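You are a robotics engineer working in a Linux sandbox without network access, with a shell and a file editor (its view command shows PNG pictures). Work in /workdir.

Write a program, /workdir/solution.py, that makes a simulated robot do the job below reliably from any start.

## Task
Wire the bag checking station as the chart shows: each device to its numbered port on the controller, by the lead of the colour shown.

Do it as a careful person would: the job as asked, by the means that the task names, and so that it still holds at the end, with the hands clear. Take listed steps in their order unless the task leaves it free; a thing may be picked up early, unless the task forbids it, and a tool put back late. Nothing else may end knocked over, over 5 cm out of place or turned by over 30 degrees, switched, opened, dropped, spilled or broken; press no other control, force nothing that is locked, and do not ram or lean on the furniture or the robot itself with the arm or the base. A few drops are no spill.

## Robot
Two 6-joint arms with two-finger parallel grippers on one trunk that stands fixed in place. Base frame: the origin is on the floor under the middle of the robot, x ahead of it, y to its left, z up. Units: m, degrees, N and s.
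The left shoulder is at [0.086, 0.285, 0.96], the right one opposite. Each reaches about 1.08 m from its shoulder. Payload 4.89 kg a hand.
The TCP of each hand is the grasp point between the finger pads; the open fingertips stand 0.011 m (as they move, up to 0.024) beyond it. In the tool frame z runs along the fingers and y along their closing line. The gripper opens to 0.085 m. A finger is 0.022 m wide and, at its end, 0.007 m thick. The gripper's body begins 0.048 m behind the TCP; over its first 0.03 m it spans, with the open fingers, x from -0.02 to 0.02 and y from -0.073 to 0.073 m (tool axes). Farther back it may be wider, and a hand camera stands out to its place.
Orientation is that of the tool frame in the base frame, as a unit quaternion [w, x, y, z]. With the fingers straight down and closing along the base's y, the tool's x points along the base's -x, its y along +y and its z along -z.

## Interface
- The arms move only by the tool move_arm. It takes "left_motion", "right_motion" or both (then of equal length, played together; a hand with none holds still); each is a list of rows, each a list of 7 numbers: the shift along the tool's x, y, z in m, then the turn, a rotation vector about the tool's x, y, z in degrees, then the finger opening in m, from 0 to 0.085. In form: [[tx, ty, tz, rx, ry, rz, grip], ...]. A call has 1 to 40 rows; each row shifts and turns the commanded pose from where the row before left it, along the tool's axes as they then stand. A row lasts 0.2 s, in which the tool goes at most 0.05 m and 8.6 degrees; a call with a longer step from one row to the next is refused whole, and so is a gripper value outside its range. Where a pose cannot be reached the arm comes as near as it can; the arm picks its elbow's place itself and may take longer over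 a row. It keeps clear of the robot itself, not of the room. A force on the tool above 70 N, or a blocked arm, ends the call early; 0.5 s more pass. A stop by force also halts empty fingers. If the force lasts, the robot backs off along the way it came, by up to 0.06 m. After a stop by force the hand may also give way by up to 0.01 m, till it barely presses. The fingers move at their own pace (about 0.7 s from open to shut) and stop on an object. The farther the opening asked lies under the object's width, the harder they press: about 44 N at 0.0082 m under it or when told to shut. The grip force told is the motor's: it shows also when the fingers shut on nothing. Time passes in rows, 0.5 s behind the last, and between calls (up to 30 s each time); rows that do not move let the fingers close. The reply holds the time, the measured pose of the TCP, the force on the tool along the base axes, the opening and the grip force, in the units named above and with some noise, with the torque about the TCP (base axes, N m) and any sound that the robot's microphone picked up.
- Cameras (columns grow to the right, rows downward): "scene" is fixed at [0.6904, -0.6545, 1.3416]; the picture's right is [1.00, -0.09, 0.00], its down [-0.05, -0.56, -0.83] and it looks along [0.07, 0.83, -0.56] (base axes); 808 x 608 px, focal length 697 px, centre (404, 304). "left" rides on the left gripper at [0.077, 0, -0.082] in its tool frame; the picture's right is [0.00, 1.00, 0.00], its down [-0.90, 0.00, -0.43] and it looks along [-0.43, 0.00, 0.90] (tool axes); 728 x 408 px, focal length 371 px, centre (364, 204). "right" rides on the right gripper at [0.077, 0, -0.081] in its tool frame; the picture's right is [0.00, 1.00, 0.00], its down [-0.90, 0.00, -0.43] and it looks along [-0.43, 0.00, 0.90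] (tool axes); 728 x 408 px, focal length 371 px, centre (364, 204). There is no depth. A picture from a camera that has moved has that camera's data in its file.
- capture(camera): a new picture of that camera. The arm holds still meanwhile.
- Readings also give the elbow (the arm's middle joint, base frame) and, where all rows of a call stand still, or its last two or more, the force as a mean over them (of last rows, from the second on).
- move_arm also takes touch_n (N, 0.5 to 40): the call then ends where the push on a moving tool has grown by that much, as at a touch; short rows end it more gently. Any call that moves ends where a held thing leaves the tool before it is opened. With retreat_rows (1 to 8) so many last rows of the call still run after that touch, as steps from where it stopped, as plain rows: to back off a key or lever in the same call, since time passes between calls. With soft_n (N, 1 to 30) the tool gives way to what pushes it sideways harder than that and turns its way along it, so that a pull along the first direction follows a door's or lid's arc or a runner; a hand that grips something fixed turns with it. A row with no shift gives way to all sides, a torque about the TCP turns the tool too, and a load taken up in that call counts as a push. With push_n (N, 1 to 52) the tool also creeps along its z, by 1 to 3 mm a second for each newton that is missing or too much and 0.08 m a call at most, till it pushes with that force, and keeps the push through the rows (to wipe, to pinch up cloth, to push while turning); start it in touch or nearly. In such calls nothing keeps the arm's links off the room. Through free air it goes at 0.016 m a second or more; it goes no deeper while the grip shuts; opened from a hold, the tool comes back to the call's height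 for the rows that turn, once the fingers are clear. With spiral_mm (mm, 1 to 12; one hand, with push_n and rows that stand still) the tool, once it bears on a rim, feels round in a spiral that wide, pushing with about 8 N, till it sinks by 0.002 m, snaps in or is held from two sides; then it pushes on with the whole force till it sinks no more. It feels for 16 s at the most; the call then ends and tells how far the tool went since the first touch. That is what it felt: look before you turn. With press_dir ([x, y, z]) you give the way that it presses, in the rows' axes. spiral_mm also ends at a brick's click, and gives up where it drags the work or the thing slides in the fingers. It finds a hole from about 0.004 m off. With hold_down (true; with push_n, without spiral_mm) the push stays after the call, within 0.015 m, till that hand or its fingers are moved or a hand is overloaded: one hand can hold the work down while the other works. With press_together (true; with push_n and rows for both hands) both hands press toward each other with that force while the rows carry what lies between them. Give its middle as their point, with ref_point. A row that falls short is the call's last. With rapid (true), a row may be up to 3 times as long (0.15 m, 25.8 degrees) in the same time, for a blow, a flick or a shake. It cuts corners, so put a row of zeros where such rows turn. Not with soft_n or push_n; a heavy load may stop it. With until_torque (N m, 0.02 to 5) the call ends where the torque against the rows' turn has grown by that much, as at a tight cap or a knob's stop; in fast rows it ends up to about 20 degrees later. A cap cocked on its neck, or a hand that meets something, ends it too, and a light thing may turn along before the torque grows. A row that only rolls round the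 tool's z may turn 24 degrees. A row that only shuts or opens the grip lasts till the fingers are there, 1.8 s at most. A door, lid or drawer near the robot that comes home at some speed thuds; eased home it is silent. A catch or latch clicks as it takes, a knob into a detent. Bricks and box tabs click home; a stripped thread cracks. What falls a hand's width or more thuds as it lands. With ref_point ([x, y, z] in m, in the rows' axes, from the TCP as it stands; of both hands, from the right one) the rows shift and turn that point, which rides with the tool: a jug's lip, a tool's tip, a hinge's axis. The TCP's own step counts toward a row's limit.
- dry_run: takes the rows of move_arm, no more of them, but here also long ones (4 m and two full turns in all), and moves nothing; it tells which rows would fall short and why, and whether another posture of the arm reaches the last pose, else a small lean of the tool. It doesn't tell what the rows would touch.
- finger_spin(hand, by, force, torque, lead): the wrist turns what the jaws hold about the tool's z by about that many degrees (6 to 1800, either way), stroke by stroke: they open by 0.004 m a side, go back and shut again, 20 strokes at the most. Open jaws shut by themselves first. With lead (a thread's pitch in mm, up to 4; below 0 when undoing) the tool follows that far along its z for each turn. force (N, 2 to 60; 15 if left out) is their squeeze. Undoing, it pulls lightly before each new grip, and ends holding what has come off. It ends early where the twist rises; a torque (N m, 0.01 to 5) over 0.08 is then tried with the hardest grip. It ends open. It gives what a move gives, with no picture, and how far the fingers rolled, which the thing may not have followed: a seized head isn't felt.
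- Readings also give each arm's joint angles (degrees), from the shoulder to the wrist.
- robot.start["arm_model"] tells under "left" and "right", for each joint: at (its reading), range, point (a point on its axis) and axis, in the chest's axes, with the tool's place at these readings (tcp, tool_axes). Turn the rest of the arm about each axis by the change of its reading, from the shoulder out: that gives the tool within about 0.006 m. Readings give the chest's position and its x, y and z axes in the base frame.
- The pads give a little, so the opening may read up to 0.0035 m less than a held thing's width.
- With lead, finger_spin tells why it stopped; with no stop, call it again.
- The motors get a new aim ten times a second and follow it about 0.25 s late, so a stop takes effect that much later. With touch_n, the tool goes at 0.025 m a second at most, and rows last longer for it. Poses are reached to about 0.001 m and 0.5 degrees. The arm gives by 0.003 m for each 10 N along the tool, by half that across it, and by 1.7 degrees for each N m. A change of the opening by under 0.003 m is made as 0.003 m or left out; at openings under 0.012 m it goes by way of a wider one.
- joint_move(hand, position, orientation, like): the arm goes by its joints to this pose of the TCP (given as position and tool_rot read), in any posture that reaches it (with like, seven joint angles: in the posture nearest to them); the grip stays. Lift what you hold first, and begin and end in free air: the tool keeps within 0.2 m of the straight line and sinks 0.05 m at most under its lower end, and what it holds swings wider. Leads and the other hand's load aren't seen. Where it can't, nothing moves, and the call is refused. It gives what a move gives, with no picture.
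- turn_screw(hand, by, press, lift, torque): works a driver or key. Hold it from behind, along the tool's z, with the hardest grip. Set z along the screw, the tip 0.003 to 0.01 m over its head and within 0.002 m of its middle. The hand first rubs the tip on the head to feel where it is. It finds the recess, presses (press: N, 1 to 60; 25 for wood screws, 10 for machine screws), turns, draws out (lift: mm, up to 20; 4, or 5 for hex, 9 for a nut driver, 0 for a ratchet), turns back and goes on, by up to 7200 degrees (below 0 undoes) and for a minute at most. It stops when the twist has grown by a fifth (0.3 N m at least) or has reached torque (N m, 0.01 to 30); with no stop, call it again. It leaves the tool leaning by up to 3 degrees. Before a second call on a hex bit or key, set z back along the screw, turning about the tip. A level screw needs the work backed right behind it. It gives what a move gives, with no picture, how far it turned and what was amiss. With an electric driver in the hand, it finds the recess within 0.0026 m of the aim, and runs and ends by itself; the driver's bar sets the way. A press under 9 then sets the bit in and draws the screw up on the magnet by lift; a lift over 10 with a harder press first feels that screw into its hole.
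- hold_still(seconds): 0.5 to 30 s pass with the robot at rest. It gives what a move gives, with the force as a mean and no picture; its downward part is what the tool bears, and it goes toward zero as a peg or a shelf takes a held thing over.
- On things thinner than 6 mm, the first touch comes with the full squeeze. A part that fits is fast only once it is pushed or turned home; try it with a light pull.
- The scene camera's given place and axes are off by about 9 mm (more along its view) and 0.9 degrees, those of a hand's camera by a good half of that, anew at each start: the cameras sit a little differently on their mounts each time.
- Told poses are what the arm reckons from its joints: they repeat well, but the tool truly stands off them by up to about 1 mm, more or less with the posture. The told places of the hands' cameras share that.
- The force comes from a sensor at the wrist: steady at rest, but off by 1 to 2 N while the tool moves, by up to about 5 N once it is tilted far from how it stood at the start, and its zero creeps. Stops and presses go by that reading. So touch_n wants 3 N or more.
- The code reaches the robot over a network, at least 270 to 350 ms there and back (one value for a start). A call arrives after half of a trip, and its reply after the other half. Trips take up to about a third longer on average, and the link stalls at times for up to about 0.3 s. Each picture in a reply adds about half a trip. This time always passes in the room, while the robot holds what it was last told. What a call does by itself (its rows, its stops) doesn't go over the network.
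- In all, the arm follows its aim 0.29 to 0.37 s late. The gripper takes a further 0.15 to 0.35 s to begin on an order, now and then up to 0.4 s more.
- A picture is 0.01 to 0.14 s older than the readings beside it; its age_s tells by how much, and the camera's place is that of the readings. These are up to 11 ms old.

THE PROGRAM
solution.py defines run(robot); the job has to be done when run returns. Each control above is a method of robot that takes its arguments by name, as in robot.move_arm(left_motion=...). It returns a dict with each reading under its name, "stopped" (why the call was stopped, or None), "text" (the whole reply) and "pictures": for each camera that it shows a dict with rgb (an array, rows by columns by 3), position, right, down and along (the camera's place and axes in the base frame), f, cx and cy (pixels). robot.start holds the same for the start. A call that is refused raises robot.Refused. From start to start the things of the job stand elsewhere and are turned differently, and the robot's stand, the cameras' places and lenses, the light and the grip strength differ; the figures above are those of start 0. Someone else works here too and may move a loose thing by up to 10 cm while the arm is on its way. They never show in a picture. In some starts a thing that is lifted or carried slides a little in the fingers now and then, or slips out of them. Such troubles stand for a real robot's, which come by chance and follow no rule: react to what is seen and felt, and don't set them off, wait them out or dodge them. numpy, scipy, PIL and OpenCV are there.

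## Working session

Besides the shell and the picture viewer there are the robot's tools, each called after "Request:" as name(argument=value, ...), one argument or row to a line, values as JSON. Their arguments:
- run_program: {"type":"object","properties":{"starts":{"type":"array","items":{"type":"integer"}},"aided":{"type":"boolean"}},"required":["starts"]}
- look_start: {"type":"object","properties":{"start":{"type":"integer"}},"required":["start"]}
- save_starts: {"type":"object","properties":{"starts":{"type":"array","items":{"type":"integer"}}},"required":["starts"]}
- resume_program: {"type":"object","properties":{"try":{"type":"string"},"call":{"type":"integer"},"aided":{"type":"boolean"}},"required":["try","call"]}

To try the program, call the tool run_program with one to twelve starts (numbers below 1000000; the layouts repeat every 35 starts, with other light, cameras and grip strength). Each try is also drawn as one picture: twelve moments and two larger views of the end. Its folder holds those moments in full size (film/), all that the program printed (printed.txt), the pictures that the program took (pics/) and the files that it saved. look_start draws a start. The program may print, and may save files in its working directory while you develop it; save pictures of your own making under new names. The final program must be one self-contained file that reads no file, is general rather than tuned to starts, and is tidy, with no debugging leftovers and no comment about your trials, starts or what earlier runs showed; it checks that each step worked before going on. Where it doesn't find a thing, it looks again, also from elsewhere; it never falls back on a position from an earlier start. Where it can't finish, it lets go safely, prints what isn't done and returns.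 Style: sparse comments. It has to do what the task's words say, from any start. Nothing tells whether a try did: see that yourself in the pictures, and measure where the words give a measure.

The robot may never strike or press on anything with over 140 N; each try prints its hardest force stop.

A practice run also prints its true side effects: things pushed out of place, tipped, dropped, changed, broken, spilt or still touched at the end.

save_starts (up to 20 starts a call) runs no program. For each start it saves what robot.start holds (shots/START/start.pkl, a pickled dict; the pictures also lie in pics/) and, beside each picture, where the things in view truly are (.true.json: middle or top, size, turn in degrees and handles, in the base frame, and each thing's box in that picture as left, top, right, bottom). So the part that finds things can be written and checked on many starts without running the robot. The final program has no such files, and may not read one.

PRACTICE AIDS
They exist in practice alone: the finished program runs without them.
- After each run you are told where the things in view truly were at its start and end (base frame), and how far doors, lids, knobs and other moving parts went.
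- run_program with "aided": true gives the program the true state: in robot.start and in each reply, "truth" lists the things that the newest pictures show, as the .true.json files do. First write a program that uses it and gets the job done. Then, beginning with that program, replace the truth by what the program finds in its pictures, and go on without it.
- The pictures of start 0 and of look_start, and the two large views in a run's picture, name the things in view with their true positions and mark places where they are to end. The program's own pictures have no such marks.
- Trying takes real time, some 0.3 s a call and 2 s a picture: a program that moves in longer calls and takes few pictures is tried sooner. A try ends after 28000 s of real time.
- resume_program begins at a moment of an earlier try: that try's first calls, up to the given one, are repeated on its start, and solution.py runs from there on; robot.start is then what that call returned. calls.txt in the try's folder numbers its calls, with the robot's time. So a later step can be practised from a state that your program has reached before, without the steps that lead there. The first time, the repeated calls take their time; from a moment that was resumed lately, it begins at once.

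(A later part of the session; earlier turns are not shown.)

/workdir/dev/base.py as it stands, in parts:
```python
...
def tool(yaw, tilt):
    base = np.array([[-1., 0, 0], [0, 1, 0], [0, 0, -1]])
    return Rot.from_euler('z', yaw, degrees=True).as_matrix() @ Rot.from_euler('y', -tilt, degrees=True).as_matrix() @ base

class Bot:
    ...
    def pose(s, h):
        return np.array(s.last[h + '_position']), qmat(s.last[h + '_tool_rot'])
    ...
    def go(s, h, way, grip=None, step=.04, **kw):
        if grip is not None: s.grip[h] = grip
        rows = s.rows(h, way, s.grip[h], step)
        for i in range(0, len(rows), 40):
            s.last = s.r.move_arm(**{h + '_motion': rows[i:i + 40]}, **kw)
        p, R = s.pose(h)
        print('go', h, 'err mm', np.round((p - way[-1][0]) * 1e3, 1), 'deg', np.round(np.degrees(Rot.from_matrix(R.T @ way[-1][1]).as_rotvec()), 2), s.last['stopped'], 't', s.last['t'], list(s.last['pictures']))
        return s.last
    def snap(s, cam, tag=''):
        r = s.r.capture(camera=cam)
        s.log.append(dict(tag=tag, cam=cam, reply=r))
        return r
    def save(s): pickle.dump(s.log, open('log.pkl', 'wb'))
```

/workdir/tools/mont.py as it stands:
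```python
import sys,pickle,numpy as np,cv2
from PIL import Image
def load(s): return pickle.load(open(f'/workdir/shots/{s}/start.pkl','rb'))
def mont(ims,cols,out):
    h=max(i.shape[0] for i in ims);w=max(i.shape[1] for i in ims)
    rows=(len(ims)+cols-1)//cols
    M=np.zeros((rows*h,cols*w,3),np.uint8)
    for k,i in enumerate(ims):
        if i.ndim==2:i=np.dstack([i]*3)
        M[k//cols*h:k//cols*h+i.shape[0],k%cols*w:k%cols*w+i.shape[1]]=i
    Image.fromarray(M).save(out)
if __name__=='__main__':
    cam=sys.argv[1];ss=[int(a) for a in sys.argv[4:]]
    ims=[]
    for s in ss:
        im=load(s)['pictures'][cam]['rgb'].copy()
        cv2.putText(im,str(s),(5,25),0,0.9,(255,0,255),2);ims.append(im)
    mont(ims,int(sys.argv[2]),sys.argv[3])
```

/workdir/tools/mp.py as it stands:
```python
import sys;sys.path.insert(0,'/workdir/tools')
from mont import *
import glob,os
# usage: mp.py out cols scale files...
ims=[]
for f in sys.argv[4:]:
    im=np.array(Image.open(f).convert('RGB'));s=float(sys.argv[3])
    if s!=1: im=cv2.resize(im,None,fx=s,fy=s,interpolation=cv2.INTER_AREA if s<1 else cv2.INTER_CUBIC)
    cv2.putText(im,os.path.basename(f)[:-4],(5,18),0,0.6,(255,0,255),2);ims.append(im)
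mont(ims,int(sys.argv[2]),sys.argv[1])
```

View /workdir/view/a.png

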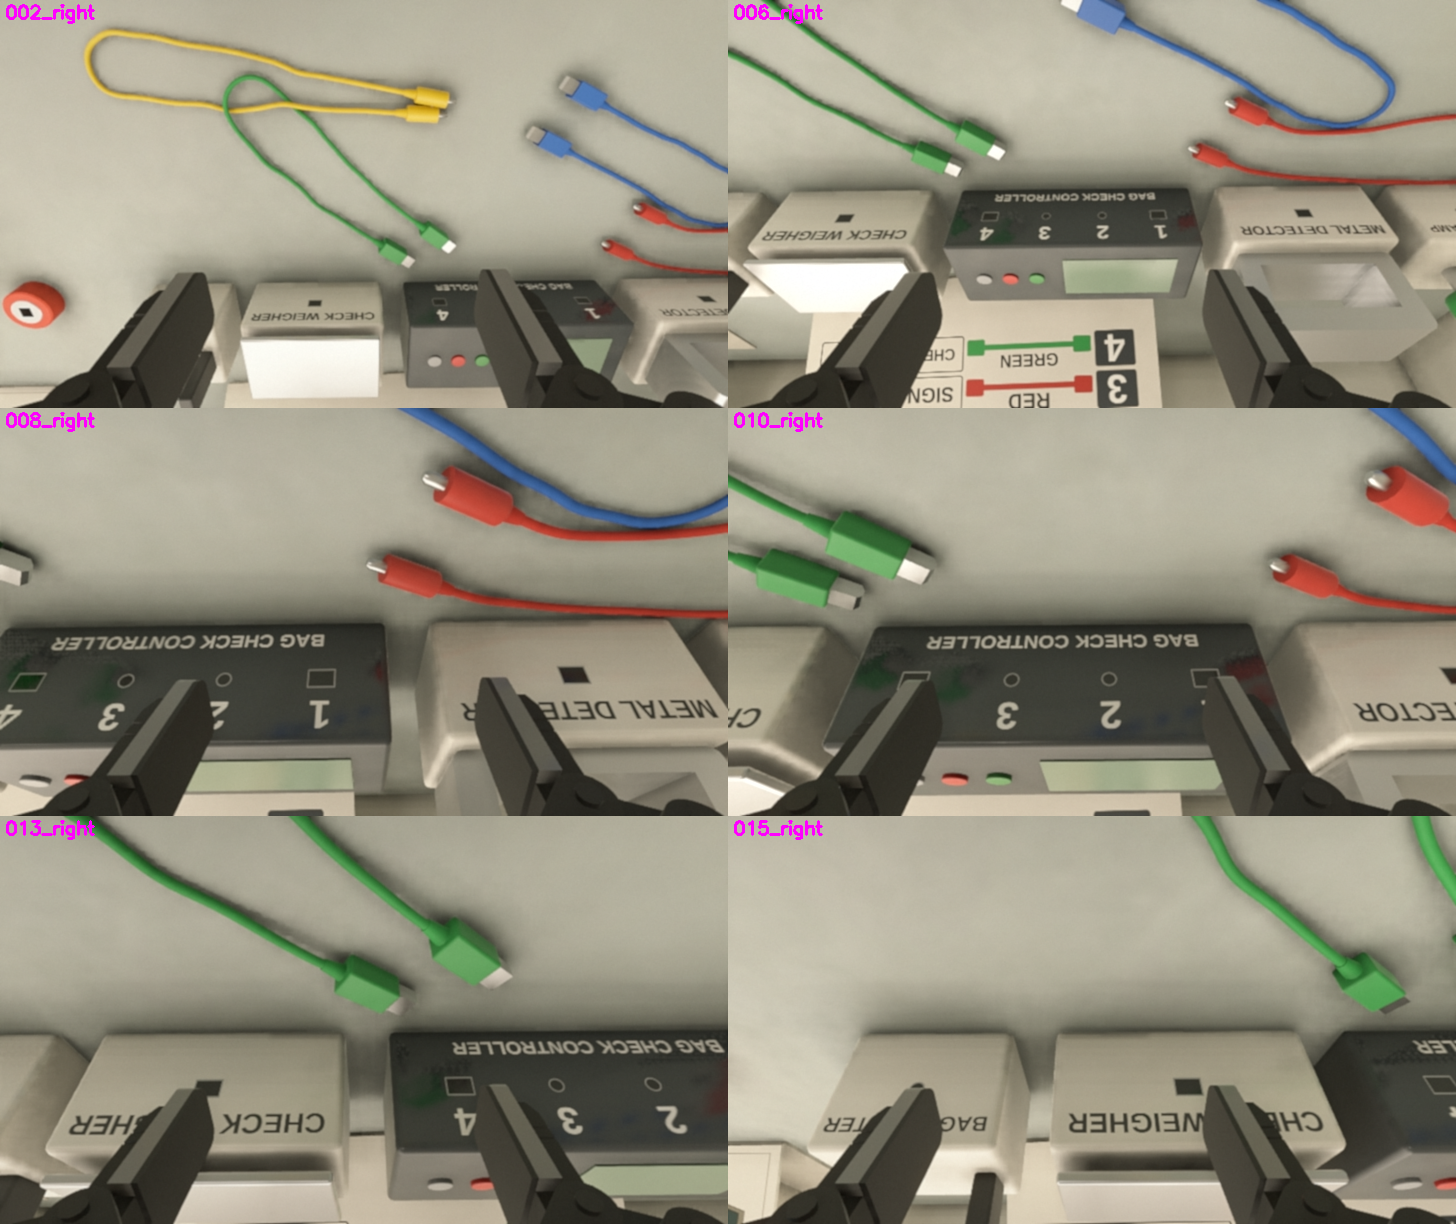

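View /workdir/view/b.png

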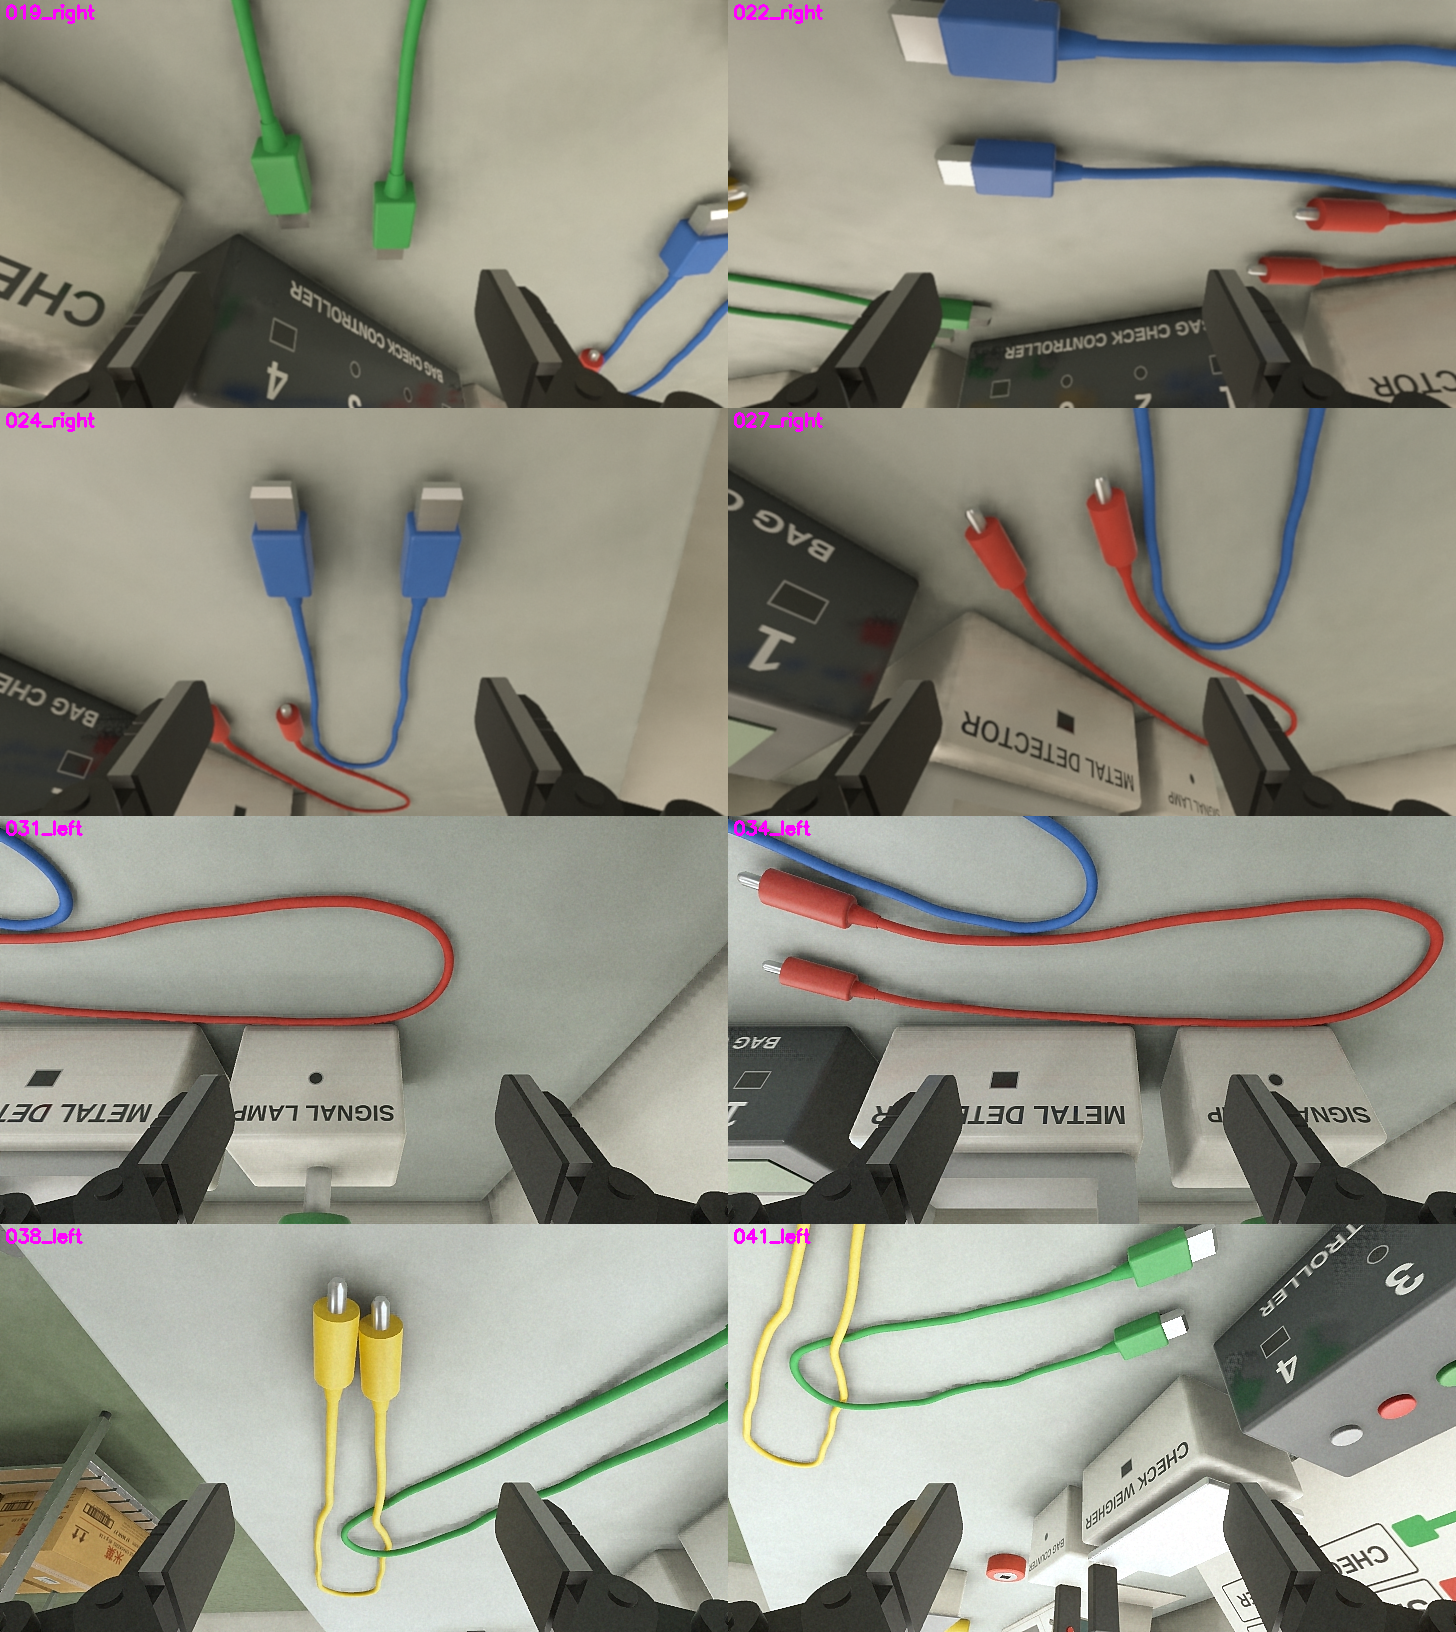

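```bash
cd /workdir; cat > tools/ba0.py <<'E'
import pickle,numpy as np,cv2,sys
from scipy.spatial.transform import Rotation as Rot
from scipy.optimize import least_squares
L=pickle.load(open('runs/004_start0/log.pkl','rb'))
print(L[0]['reply']['taken'], {k:v for k,v in L[0]['reply']['pictures']['right'].items() if k!='rgb'})
P=[e['reply']['pictures'][e['cam']] for e in L if e['cam']=='right']
# rough hand-marked ports, refined below
obs={ # pic: {name:(u,v)}
0:{'cw':(314,303),'p4':(440,302),'md':(708,298)},
1:{'cw':(116,217),'p4':(262,216),'p3':(318,215),'p2':(374,215),'p1':(430,214),'md':(575,212)},
2:{'p4':(27,274),'p3':(125,272),'p2':(223,271),'p1':(321,270),'md':(573,267)},
3:{'p3':(283,271),'p2':(381,270.5)},
4:{'p4':(459,269),'p3':(556,269),'p2':(653,268)},
5:{'cw':(459,270),'p4':(712,268)},
6:{'p4':(283,333),'p3':(355,370)},
7:{'p4':(273,388),'p3':(338,380),'p2':(412,372)},
9:{'p1':(70,193),'md':(337,313),'sl':(464,370)}}
names=sorted({n for o in obs.values() for n in o})
def cam(p,x):
    R=np.array([p['right'],p['down'],p['along']]).T
    return p['position']+R@x[:3], R@Rot.from_rotvec(x[3:6]).as_matrix()
def res(x):
    r=[]
    for i,o in obs.items():
        c,R=cam(P[i],x)
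        for n,uv in o.items():
            X=x[6+3*names.index(n):][:3];q=R.T@(X-c)
            r+=list(q[:2]/q[2]*371.1+[363.5,203.5]-uv)
    return np.r_[r,x[:3]/.005*.5,x[3:6]/.01*.5]
x0=np.r_[np.zeros(6),np.tile([.9,.1,.78],len(names))]
s=least_squares(res,x0);print(s.x[:3]*1e3,np.degrees(s.x[3:6]),np.std(s.fun))
for i,n in enumerate(names):print(n,s.x[6+3*i:][:3].round(4))
for i in range(3):
  p=P[i];print(np.array([p['right'],p['down'],p['along']]))
E
python3 tools/ba0.py; python3 - <<'E'
import cv2,numpy as np
from PIL import Image
d='/workdir/runs/004_start0/pics/'
def c(f,x,y,w,h,s): return cv2.resize(np.array(Image.open(d+f).convert('RGB'))[y:y+h,x:x+w],None,fx=s,fy=s,interpolation=cv2.INTER_CUBIC)
import sys;sys.path.insert(0,'/workdir/tools')
from mont import mont
mont([c('024_right.png',230,50,250,160,3),c('010_right.png',10,80,250,160,3),c('041_left.png',360,0,250,160,3),c('034_left.png',0,30,250,160,3),c('034_left.png',0,220,330,100,2.2),c('038_left.png',300,220,250,160,3)],2,'/workdir/view/a.png')
E
```

```text
 {'position': array([ 0.6239, -0.0504,  1.0813]), 'right': array([-0.001 ,  1.    , -0.0013]), 'down': array([0.9031, 0.0015, 0.4294]), 'along': array([ 4.294e-01, -7.000e-04, -9.031e-01]), 'f': 371.1, 'cx': 364.0, 'cy': 204.0, 'age_s': 0.035}
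[ 5.74898922  1.43702929 -2.16736714] [-0.34024196  0.20504597  0.67483698] 0.40935268294717164
cw [ 0.8854 -0.0959  0.7799]
md [0.8836 0.3132 0.7813]
p1 [0.8847 0.1848 0.7805]
p2 [0.8855 0.1347 0.78  ]
p3 [0.8854 0.0846 0.7802]
p4 [0.8859 0.0344 0.7797]
sl [ 4.8446  8.6388 -1.6834]
[[-1.000e-03  1.000e+00 -1.300e-03]
 [ 9.031e-01  1.500e-03  4.294e-01]
 [ 4.294e-01 -7.000e-04 -9.031e-01]]
[[ 2.400e-03  1.000e+00 -3.100e-03]
 [ 6.992e-01  6.000e-04  7.149e-01]
 [ 7.149e-01 -3.900e-03 -6.992e-01]]
[[-1.800e-03  1.000e+00  2.200e-03]
 [ 6.356e-01 -5.000e-04  7.720e-01]
 [ 7.720e-01  2.800e-03 -6.356e-01]]
```

View /workdir/view/a.png

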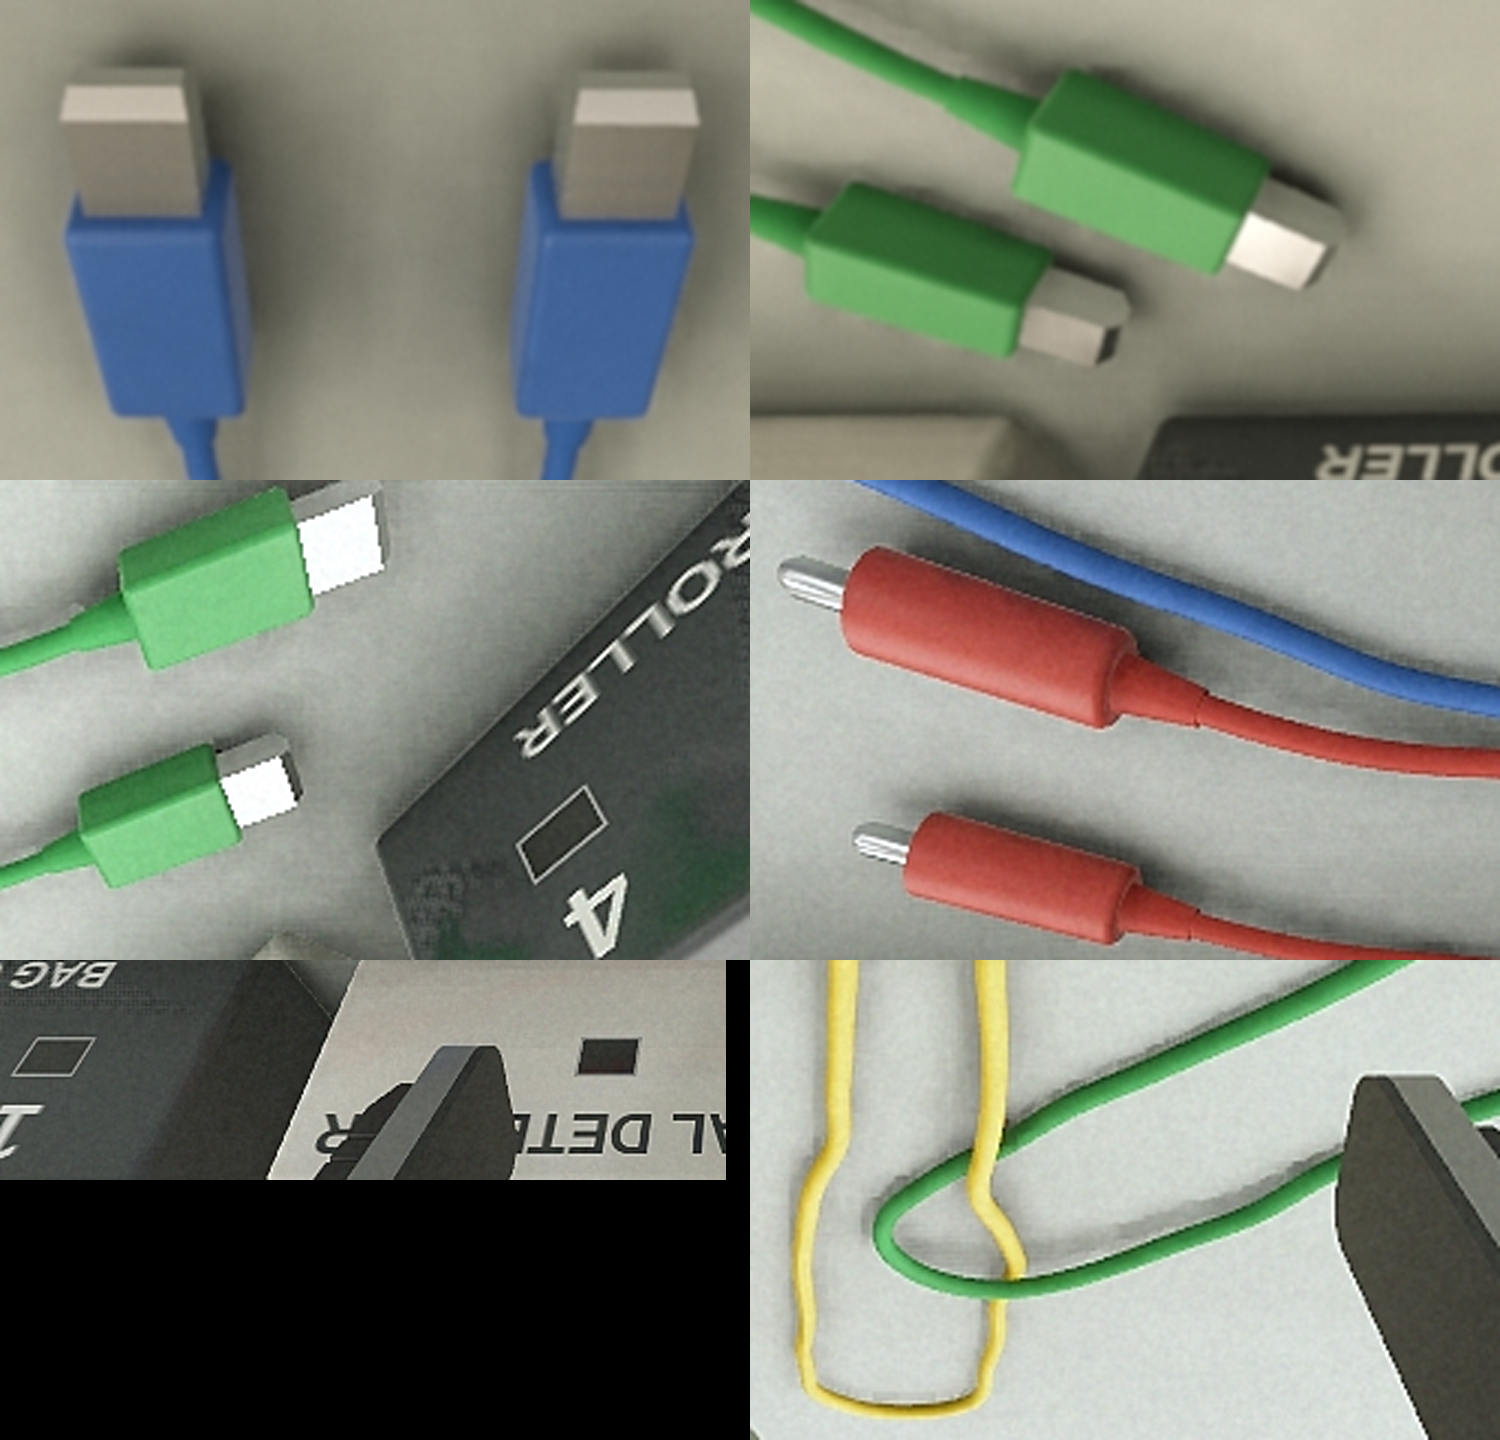

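```bash
cd /workdir; cat > dev/e2.py <<'E'
def show(b, h, tag):
    r = b.last
    print(tag, 'p', r[h+'_position'], 'F', r[h+'_wrist_force'], 'T', r[h+'_ft_torque'], 'w', r[h+'_gripper_width'], r[h+'_gripper_force'], '|', r['stopped'], '|', {k: v for k, v in r.items() if not k.startswith(('left', 'right', 'chest', 'text', 'pictures', 'truth', 'stopped'))})
def plugs(b, cam, col):
    r = b.snap(cam)
    T = [t for t in r['truth'] if t['name'] == col + ' plug']
    print('  truth', [(t['centre'], t['yaw'], t['tilt'], t['foot_top_z']) for t in T])
    return T
def run(robot):
    b = Bot(robot); h = 'right'; TILT = 20
    b.go('left', [([.80, .30, .95], tool(-70, 20)), ([.80, .26, .85], tool(-75, 35))])
    b.go(h, [([.76, -.04, .9], tool(0, TILT)), ([.76, .04, .785], tool(0, TILT))], grip=.03)
    show(b, h, 'above')
    b.go(h, [([.76, .04, .76], tool(0, TILT))], step=.002, touch_n=4); show(b, h, 'table')
    b.snap('left')
    off = np.array([0, 0, .021]) - np.array([.007, 0, 0])
    for c, head, port in (([.823, .031, .747], 52, [.8855, .0345, .780]), ([.842, -.011, .747], 56, [.8855, -.0959, .780])):
        if head == 56:
            b.go(h, [([.78, -.03, .9], tool(20, TILT))])
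            T = plugs(b, h, 'green')
            t = min(T, key=lambda t: t['centre'][2]); c = t['centre']; head = t['yaw'] + 90
        Rz = Rot.from_euler('z', head, degrees=True).as_matrix()
        p = np.array(c) + Rz @ (off - [.003, 0, 0])
        b.go(h, [(b.pose(h)[0] + [0, 0, .06], b.pose(h)[1]), (p + [0, 0, .06], tool(head, TILT))], grip=.03); b.snap(h)
        b.go(h, [(p, tool(head, TILT))], step=.01, touch_n=6); show(b, h, 'down'); b.snap(h)
        b.go(h, [(p, tool(head, TILT))], grip=0.0)
        b.last = robot.hold_still(seconds=1); show(b, h, 'shut'); plugs(b, h, 'green')
        pre = np.array(port) + off - [.003 + .0255 + .012, 0, 0]
        b.go(h, [(p + [0, 0, .04], tool(head, TILT)), (pre - [.02, 0, 0], tool(0, TILT))], step=.02); show(b, h, 'far'); plugs(b, h, 'green')
        b.go(h, [(pre, tool(0, TILT))], step=.02); show(b, h, 'pre'); plugs(b, h, 'green'); b.snap('left'); b.snap('scene')
        b.go(h, [(pre + [.03, 0, 0], tool(0, TILT))], step=.002, touch_n=4); show(b, h, 'touch'); print(b.last['text']); plugs(b, h, 'green'); b.snap('left')
        for k in range(4):
            b.go(h, [(b.pose(h)[0] + [.012, 0, 0], tool(0, TILT))], step=.001, touch_n=8); show(b, h, 'push'); plugs(b, h, 'green')
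            if b.last[h + '_wrist_force'][0] < -28 or 'click' in b.last['text']: break
        print(b.last['text']); b.snap('left')
        b.go(h, [b.pose(h)], grip=.03); b.last = robot.hold_still(seconds=1); show(b, h, 'open'); plugs(b, h, 'green')
        b.go(h, [(b.pose(h)[0] + [-.02, 0, .05], tool(0, TILT))]); plugs(b, h, 'green'); b.snap('left'); b.snap('scene')
    b.save()
E
cat dev/base.py dev/e2.py > solution.py
```

```text
(no output)
```

Request:
run_program(
  starts=[0],
  aided=true,
)

```text
start 0: the program ran to its end; ended at 95 s after 70 calls; force stops 1, the hardest at 70 N; side effects: none; picture: runs/005_start0/film.png
truly, at the start (base frame, m): blue lead middle [0.76, 0.264, 0.743]; blue plug middle [0.68, 0.153, 0.747], turned 154.0 degrees; blue plug middle [0.723, 0.132, 0.747], turned 154.0 degrees; yellow lead middle [0.667, -0.148, 0.743]; yellow plug middle [0.681, 0.017, 0.747], turned -11.0 degrees; yellow plug middle [0.696, 0.01, 0.747], turned -3.0 degrees; red lead middle [0.846, 0.398, 0.743]; red plug middle [0.8, 0.25, 0.747], turned 155.0 degrees; red plug middle [0.843, 0.23, 0.747], turned 155.0 degrees; green lead middle [0.743, -0.09, 0.744]; green plug middle [0.823, 0.031, 0.747], turned -38.0 degrees; green plug middle [0.842, -0.011, 0.747], turned -34.0 degrees
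truly, at the end (base frame, m): blue lead middle [0.76, 0.264, 0.743]; blue plug middle [0.68, 0.153, 0.747], turned 154.0 degrees; blue plug middle [0.723, 0.132, 0.747], turned 154.0 degrees; yellow lead middle [0.67, -0.14, 0.743]; yellow plug middle [0.681, 0.017, 0.747], turned -11.0 degrees; yellow plug middle [0.698, 0.026, 0.748], turned -2.0 degrees; red lead middle [0.846, 0.398, 0.743]; red plug middle [0.8, 0.25, 0.747], turned 155.0 degrees; red plug middle [0.843, 0.23, 0.747], turned 155.0 degrees; green lead middle [0.76, -0.049, 0.751]; green plug middle [0.867, 0.035, 0.778], turned -90.0 degrees; green plug middle [0.866, 0.006, 0.747], turned -36.0 degrees; wiring chart middle [1.127, -0.007, 0.873], turned -86.0 degrees; new wheel middle [0.905, -0.415, 0.752], turned -90.0 degrees
.0 35.3 | stopped in row 4 (right hand): the force on the tool changed by as much as was asked; the commanded pose now lies on the row's line, as far along as the tool got | {'t': 83.6, 'stops so far': '1, the hardest at 70 N'}
  truth [([0.867, 0.035, 0.778], -90.0, 90, [0.771, 0.785]), ([0.866, 0.006, 0.747], -36.0, 90, [0.74, 0.754])]
go right err mm [-11.9   0.    0.1] deg [-0.11 -0.19  0.02] stopped in row 5 (right hand): the force on the tool changed by as much as was asked; the commanded pose now lies on the row's line, as far along as the tool got t 86.0 []
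push p [0.8674, -0.0951, 0.8007] F [-1.3, -0.3, 0.4] T [0.04, -0.07, 0.0] w 0.0 35.7 | stopped in row 5 (right hand): the force on the tool changed by as much as was asked; the commanded pose now lies on the row's line, as far along as the tool got | {'t': 86.0, 'stops so far': '1, the hardest at 70 N'}
  truth [([0.867, 0.035, 0.778], -90.0, 90, [0.771, 0.785]), ([0.866, 0.006, 0.747], -36.0, 90, [0.74, 0.754])]
t: 86.0
left_position: [0.8001, 0.2597, 0.8499]
left_tool_rot: [0.239, 0.581, 0.756, -0.184]
left_wrist_force: [-0.6, -0.8, -0.6]
left_ft_torque: [0.07, -0.11, 0.06]
left_gripper_width: 0.0853
left_gripper_force: 0.1
left_joint angles: [-8.9, 41.4, 0.0, 86.1, 131.6, 55.1, -82.6]
left_elbow: [0.339, 0.4559, 1.2792]
right_position: [0.8674, -0.0951, 0.8007]
right_tool_rot: [0.172, 0.0, 0.985, -0.001]
right_wrist_force: [-1.3, -0.3, 0.4]
right_ft_torque: [0.04, -0.07, 0.0]
right_gripper_width: 0.0
right_gripper_force: 35.7
right_joint angles: [14.4, 56.1, 0.0, 64.8, 140.2, 94.9, 13.6]
right_elbow: [0.3999, -0.325, 1.1971]
right joints allow a turn about the tool's z of: [160.0, -180.0]
chest position: [-0.0001, -0.0001, 0.9598]
chest axes: [[1.0, 0.0, 0.0], [0.0, 1.0, 0.0], [0.0, 0.0, 1.0]]
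stops so far: 1, the hardest at 70 N
stopped in row 5 (right hand): the force on the tool changed by as much as was asked; the commanded pose now lies on the row's line, as far along as the tool got
go right err mm [-0.7  0.4  0.1] deg [0.13 0.   0.09] None t 89.0 []
open p [0.8667, -0.0947, 0.8008] F [-3.0, 1.3, 0.6] T [0.09, -0.02, -0.01] w 0.0299 0.0 | None | {'t': 90.9, 'stops so far': '1, the hardest at 70 N'}
  truth [([0.867, 0.035, 0.778], -90.0, 90, [0.771, 0.785]), ([0.866, 0.006, 0.747], -36.0, 90, [0.74, 0.754])]
go right err mm [ 0.2 -0.9 -0.5] deg [0.02 0.28 0.11] None t 93.0 []
  truth [([0.867, 0.035, 0.778], -90.0, 90, [0.771, 0.785]), ([0.866, 0.006, 0.747], -36.0, 90, [0.74, 0.754])]
```

```bash
cd /workdir; grep -v -E '^(left|right|chest|t:)' runs/005_start0/printed.txt | sed 's/the force on the tool changed by as much as was asked; the commanded pose now lies on the row.s line, as far along as the tool got/TOUCH/' | cut -c1-330 | head -70; ls runs/005_start0/pics/*.png | xargs -n1 basename | tr '\n' ' '
```

```text
go left err mm [0.1 0.3 0.1] deg [-0.08  0.11 -0.06] None t 3.6 []
go right err mm [-0.7 -0.2 -0.7] deg [-0.15  0.04 -0.21] None t 7.1 []
above p [0.7593, 0.0398, 0.7843] F [-0.3, -0.3, 0.6] T [0.07, -0.01, 0.0] w 0.0299 0.1 | None | {'t': 7.1}
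go right err mm [ 0.2 -0.2  6.8] deg [0.06 0.04 0.34] stopped in row 12 (right hand): TOUCH t 10.4 []
table p [0.7602, 0.0398, 0.7668] F [-0.6, -0.5, 0.9] T [0.09, -0.12, 0.0] w 0.0299 0.1 | stopped in row 12 (right hand): TOUCH | {'t': 10.4}
go right err mm [0.3 0.1 0.6] deg [0.15 0.19 0.01] None t 13.8 []
go right err mm [ 0.1 -0.3 -0.5] deg [-0.04 -0.17  0.15] None t 17.9 []
down p [0.8169, 0.0228, 0.7675] F [-0.3, -0.2, 0.1] T [0.04, -0.04, -0.03] w 0.0299 0.0 | None | {'t': 17.9}
go right err mm [ 0.1 -0.3 -0.2] deg [-0.04 -0.17  0.15] None t 20.4 []
shut p [0.8169, 0.0228, 0.7678] F [0.0, -0.2, 0.6] T [0.0, 0.03, -0.02] w 0.0161 43.5 | None | {'t': 22.3}
  truth [([0.824, 0.031, 0.747], -38.0, 90, [0.74, 0.754]), ([0.842, -0.011, 0.747], -34.0, 90, [0.74, 0.754])]
go right err mm [0.2 0.2 0.7] deg [-0.08  0.15 -0.45] None t 25.9 []
far p [0.8182, 0.0347, 0.8017] F [-0.6, -0.7, -0.1] T [0.07, -0.07, 0.02] w 0.0161 43.9 | None | {'t': 25.9}
  truth [([0.829, 0.034, 0.781], -90.0, 90, [0.774, 0.788]), ([0.864, 0.003, 0.747], -39.0, 90, [0.74, 0.754])]
go right err mm [-0.4  0.  -1.2] deg [0.13 0.04 0.09] None t 27.9 []
pre p [0.8376, 0.0345, 0.7998] F [-0.7, -0.5, 0.3] T [0.03, -0.09, -0.01] w 0.0161 44.2 | None | {'t': 27.9}
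  truth [([0.848, 0.034, 0.779], -90.0, 90, [0.772, 0.786]), ([0.865, 0.004, 0.747], -40.0, 90, [0.74, 0.754])]
go right err mm [-18.1   0.5  -1.5] deg [ 0.13 -0.08  0.09] stopped in row 10 (right hand): TOUCH t 32.5 []
touch p [0.8499, 0.035, 0.7995] F [-0.6, -0.8, -0.7] T [0.1, -0.06, 0.04] w 0.0161 43.4 | stopped in row 10 (right hand): TOUCH | {'t': 32.5}
stopped in row 10 (right hand): TOUCH
  truth [([0.861, 0.034, 0.78], -90.0, 90, [0.773, 0.787]), ([0.866, 0.005, 0.747], -37.0, 90, [0.74, 0.754])]
go right err mm [-7.9  0.2  0. ] deg [ 0.38 -0.66  0.17] stopped in row 8 (right hand): TOUCH t 36.3 []
push p [0.854, 0.0352, 0.7995] F [1.5, 2.7, -3.1] T [0.12, -0.12, 0.11] w 0.0161 44.1 | stopped in row 8 (right hand): TOUCH | {'t': 36.3}
  truth [([0.865, 0.035, 0.779], -90.0, 89, [0.771, 0.786]), ([0.866, 0.005, 0.747], -36.0, 90, [0.74, 0.754])]
go right err mm [-9.9  0.  -0.4] deg [-0.09 -0.42  0.13] stopped in row 8 (right hand): TOUCH t 39.4 []
push p [0.8561, 0.0352, 0.7991] F [-0.2, 2.9, -3.1] T [0.06, 0.04, 0.09] w 0.0161 43.7 | stopped in row 8 (right hand): TOUCH | {'t': 39.4}
  truth [([0.867, 0.035, 0.778], -90.0, 89, [0.771, 0.786]), ([0.866, 0.006, 0.747], -36.0, 90, [0.74, 0.754])]
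go right err mm [-11.8   0.    0. ] deg [ 0.   -0.19  0.  ] stopped in row 5 (right hand): TOUCH t 41.8 []
push p [0.8563, 0.0352, 0.7991] F [0.0, 3.0, -3.1] T [0.09, 0.01, 0.1] w 0.0161 43.8 | stopped in row 5 (right hand): TOUCH | {'t': 41.8}
  truth [([0.867, 0.035, 0.778], -90.0, 89, [0.771, 0.786]), ([0.866, 0.006, 0.747], -36.0, 90, [0.74, 0.754])]
go right err mm [-12.1   0.   -0.2] deg [ 0.   -0.08  0.  ] stopped in row 5 (right hand): TOUCH t 44.2 []
push p [0.8562, 0.0352, 0.7989] F [0.1, 2.6, -3.0] T [0.11, 0.08, 0.1] w 0.0161 44.0 | stopped in row 5 (right hand): TOUCH | {'t': 44.2}
  truth [([0.867, 0.035, 0.778], -90.0, 90, [0.771, 0.785]), ([0.866, 0.006, 0.747], -36.0, 90, [0.74, 0.754])]
stopped in row 5 (right hand): TOUCH
go right err mm [0.  0.  0.1] deg [0. 0. 0.] None t 47.5 []
open p [0.8562, 0.0352, 0.799] F [-0.4, -0.4, 0.0] T [0.07, -0.06, 0.0] w 0.0296 0.1 | None | {'t': 49.4}
  truth [([0.867, 0.035, 0.778], -90.0, 90, [0.771, 0.785]), ([0.866, 0.006, 0.747], -36.0, 90, [0.74, 0.754])]
go right err mm [-0.3 -0.7  1.3] deg [0.   0.51 0.  ] None t 51.5 []
  truth [([0.867, 0.035, 0.778], -90.0, 90, [0.771, 0.785]), ([0.866, 0.006, 0.747], -36.0, 90, [0.74, 0.754])]
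go right err mm [0.1 0.6 1. ] deg [-0.19  0.2  -0.09] None t 54.9 []
  truth [([0.867, 0.035, 0.778], -90.0, 90, [0.771, 0.785]), ([0.866, 0.006, 0.747], -36.0, 90, [0.74, 0.754])]
go right err mm [-0.7 -1.1 -0.4] deg [-0.06 -0.22 -0.39] None t 57.9 []
go right err mm [-1.1 -1.  56.7] deg [-0.17 -0.28 -0.42] stopped in row 2 (right hand): TOUCH t 60.0 []
down p [0.859, -0.0031, 0.8247] F [0.2, -0.4, -0.1] T [0.01, 0.07, -0.03] w 0.0296 0.1 | stopped in row 2 (right hand): TOUCH | {'t': 60.0}
go right err mm [-0.1 -1.9 37.2] deg [-0.54 -0.33 -0.46] stopped in row 2 (right hand): the force on the tool passed its limit at 70 N (the readings are from after the stop); the commanded pose is now the measured one t 62.0 []
shut p [0.86, -0.0042, 0.805] F [-0.2, -0.2, 0.8] T [0.0, 0.02, -0.04] w 0.0276 0.0 | None | {'t': 63.8, 'stops so far': '1, the hardest at 70 N'}
  truth [([0.867, 0.035, 0.778], -90.0, 90, [0.771, 0.785]), ([0.866, 0.006, 0.747], -36.0, 90, [0.74, 0.754])]
go right err mm [ 0.3 -0.4  0. ] deg [-0.17  0.28  0.38] None t 67.3 []
far p [0.8183, -0.0963, 0.801] F [-0.3, 0.1, 0.3] T [-0.01, -0.01, -0.04] w 0.0 35.8 | None | {'t': 67.3, 'stops so far': '1, the hardest at 70 N'}
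  truth [([0.867, 0.035, 0.778], -90.0, 90, [0.771, 0.785]), ([0.866, 0.006, 0.747], -36.0, 90, [0.74, 0.754])]
go right err mm [0.  0.6 0.6] deg [ 0.09 -0.3  -0.13] None t 69.2 []
pre p [0.838, -0.0953, 0.8016] F [-0.4, -0.6, 0.0] T [0.06, -0.07, 0.0] w 0.0 35.6 | None | {'t': 69.2, 'stops so far': '1, the hardest at 70 N'}
  truth [([0.867, 0.035, 0.778], -90.0, 90, [0.771, 0.785]), ([0.866, 0.006, 0.747], -36.0, 90, [0.74, 0.754])]
go right err mm [-1.2  0.4 -0.2] deg [ 0.09  0.17 -0.13] stopped in row 16 (right hand): TOUCH t 75.5 []
touch p [0.8668, -0.0955, 0.8008] F [-1.1, 0.2, 0.0] T [0.03, -0.11, -0.01] w 0.0 35.5 | stopped in row 16 (right hand): TOUCH | {'t': 75.5, 'stops so far': '1, the hardest at 70 N'}
stops so far: 1, the hardest at 70 N
stopped in row 16 (right hand): TOUCH
  truth [([0.867, 0.035, 0.778], -90.0, 90, [0.771, 0.785]), ([0.866, 0.006, 0.747], -36.0, 90, [0.74, 0.754])]
go right err mm [-11.5   0.4   0. ] deg [ 0.09 -0.19 -0.13] stopped in row 6 (right hand): TOUCH t 78.6 []
push p [0.8673, -0.0951, 0.8008] F [-1.2, -0.3, -0.1] T [0.06, -0.1, 0.0] w 0.0 35.6 | stopped in row 6 (right hand): TOUCH | {'t': 78.6, 'stops so far': '1, the hardest at 70 N'}
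  truth [([0.867, 0.035, 0.778], -90.0, 90, [0.771, 0.785]), ([0.866, 0.006, 0.747], -36.0, 90, [0.74, 0.754])]
go right err mm [-11.8  -0.1   0. ] deg [ 0.  -0.3  0. ] stopped in row 5 (right hand): TOUCH t 81.1 []
push p [0.8675, -0.0952, 0.8008] F [-1.1, -0.3, -0.2] T [0.06, -0.09, -0.01] w 0.0 35.0 | stopped in row 5 (right hand): TOUCH | {'t': 81.1, 'stops so far': '1, the hardest at 70 N'}
  truth [([0.867, 0.035, 0.778], -90.0, 90, [0.771, 0.785]), ([0.866, 0.006, 0.747], -36.0, 90, [0.74, 0.754])]
go right err mm [-12.2   0.1  -0.2] deg [0.   0.15 0.  ] stopped in row 4 (right hand): TOUCH t 83.6 []
push p [0.8673, -0.0951, 0.8006] F [-1.7, -0.7, 0.3] T [0.05, -0.07, 0.0] w 0.0 35.3 | stopped in row 4 (right hand): TOUCH | {'t': 83.6, 'stops so far': '1, the hardest at 70 N'}
  truth [([0.867, 0.035, 0.778], -90.0, 90, [0.771, 0.785]), ([0.866, 0.006, 0.747], -36.0, 90, [0.74, 0.754])]
go right err mm [-11.9   0.    0.1] deg [-0.11 -0.19  0.02] stopped in row 5 (right hand): TOUCH t 86.0 []
push p [0.8674, -0.0951, 0.8007] F [-1.3, -0.3, 0.4] T [0.04, -0.07, 0.0] w 0.0 35.7 | stopped in row 5 (right hand): TOUCH | {'t': 86.0, 'stops so far': '1, the hardest at 70 N'}
  truth [([0.867, 0.035, 0.778], -90.0, 90, [0.771, 0.785]), ([0.866, 0.006, 0.747], -36.0, 90, [0.74, 0.754])]
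000_left.png 000_right.png 000_scene.png 005_left.png 008_right.png 010_right.png 014_right.png 017_right.png 019_right.png 020_left.png 021_scene.png 023_right.png 024_left.png 027_right.png 029_right.png 032_right.png 034_right.png 035_left.png 039_right.png 041_right.png 042_left.png 043_scene.png 045_right.png 047_right.png 050_right.png 054_right.png 056_right.png 059_right.png 060_left.png 061_scene.png 063_right.png 064_left.png 067_right.png 069_right.png 072_right.png 074_right.png 076_left.png 079_right.png 082_right.png 083_left.png 084_scene.png 
```

```bash
cd /workdir/runs/005_start0/pics; python3 /workdir/tools/mp.py /workdir/view/a.png 2 1 010_right.png 014_right.png 019_right.png 020_left.png 035_left.png 041_right.png 042_left.png 084_scene.png
```

```text
(no output)
```

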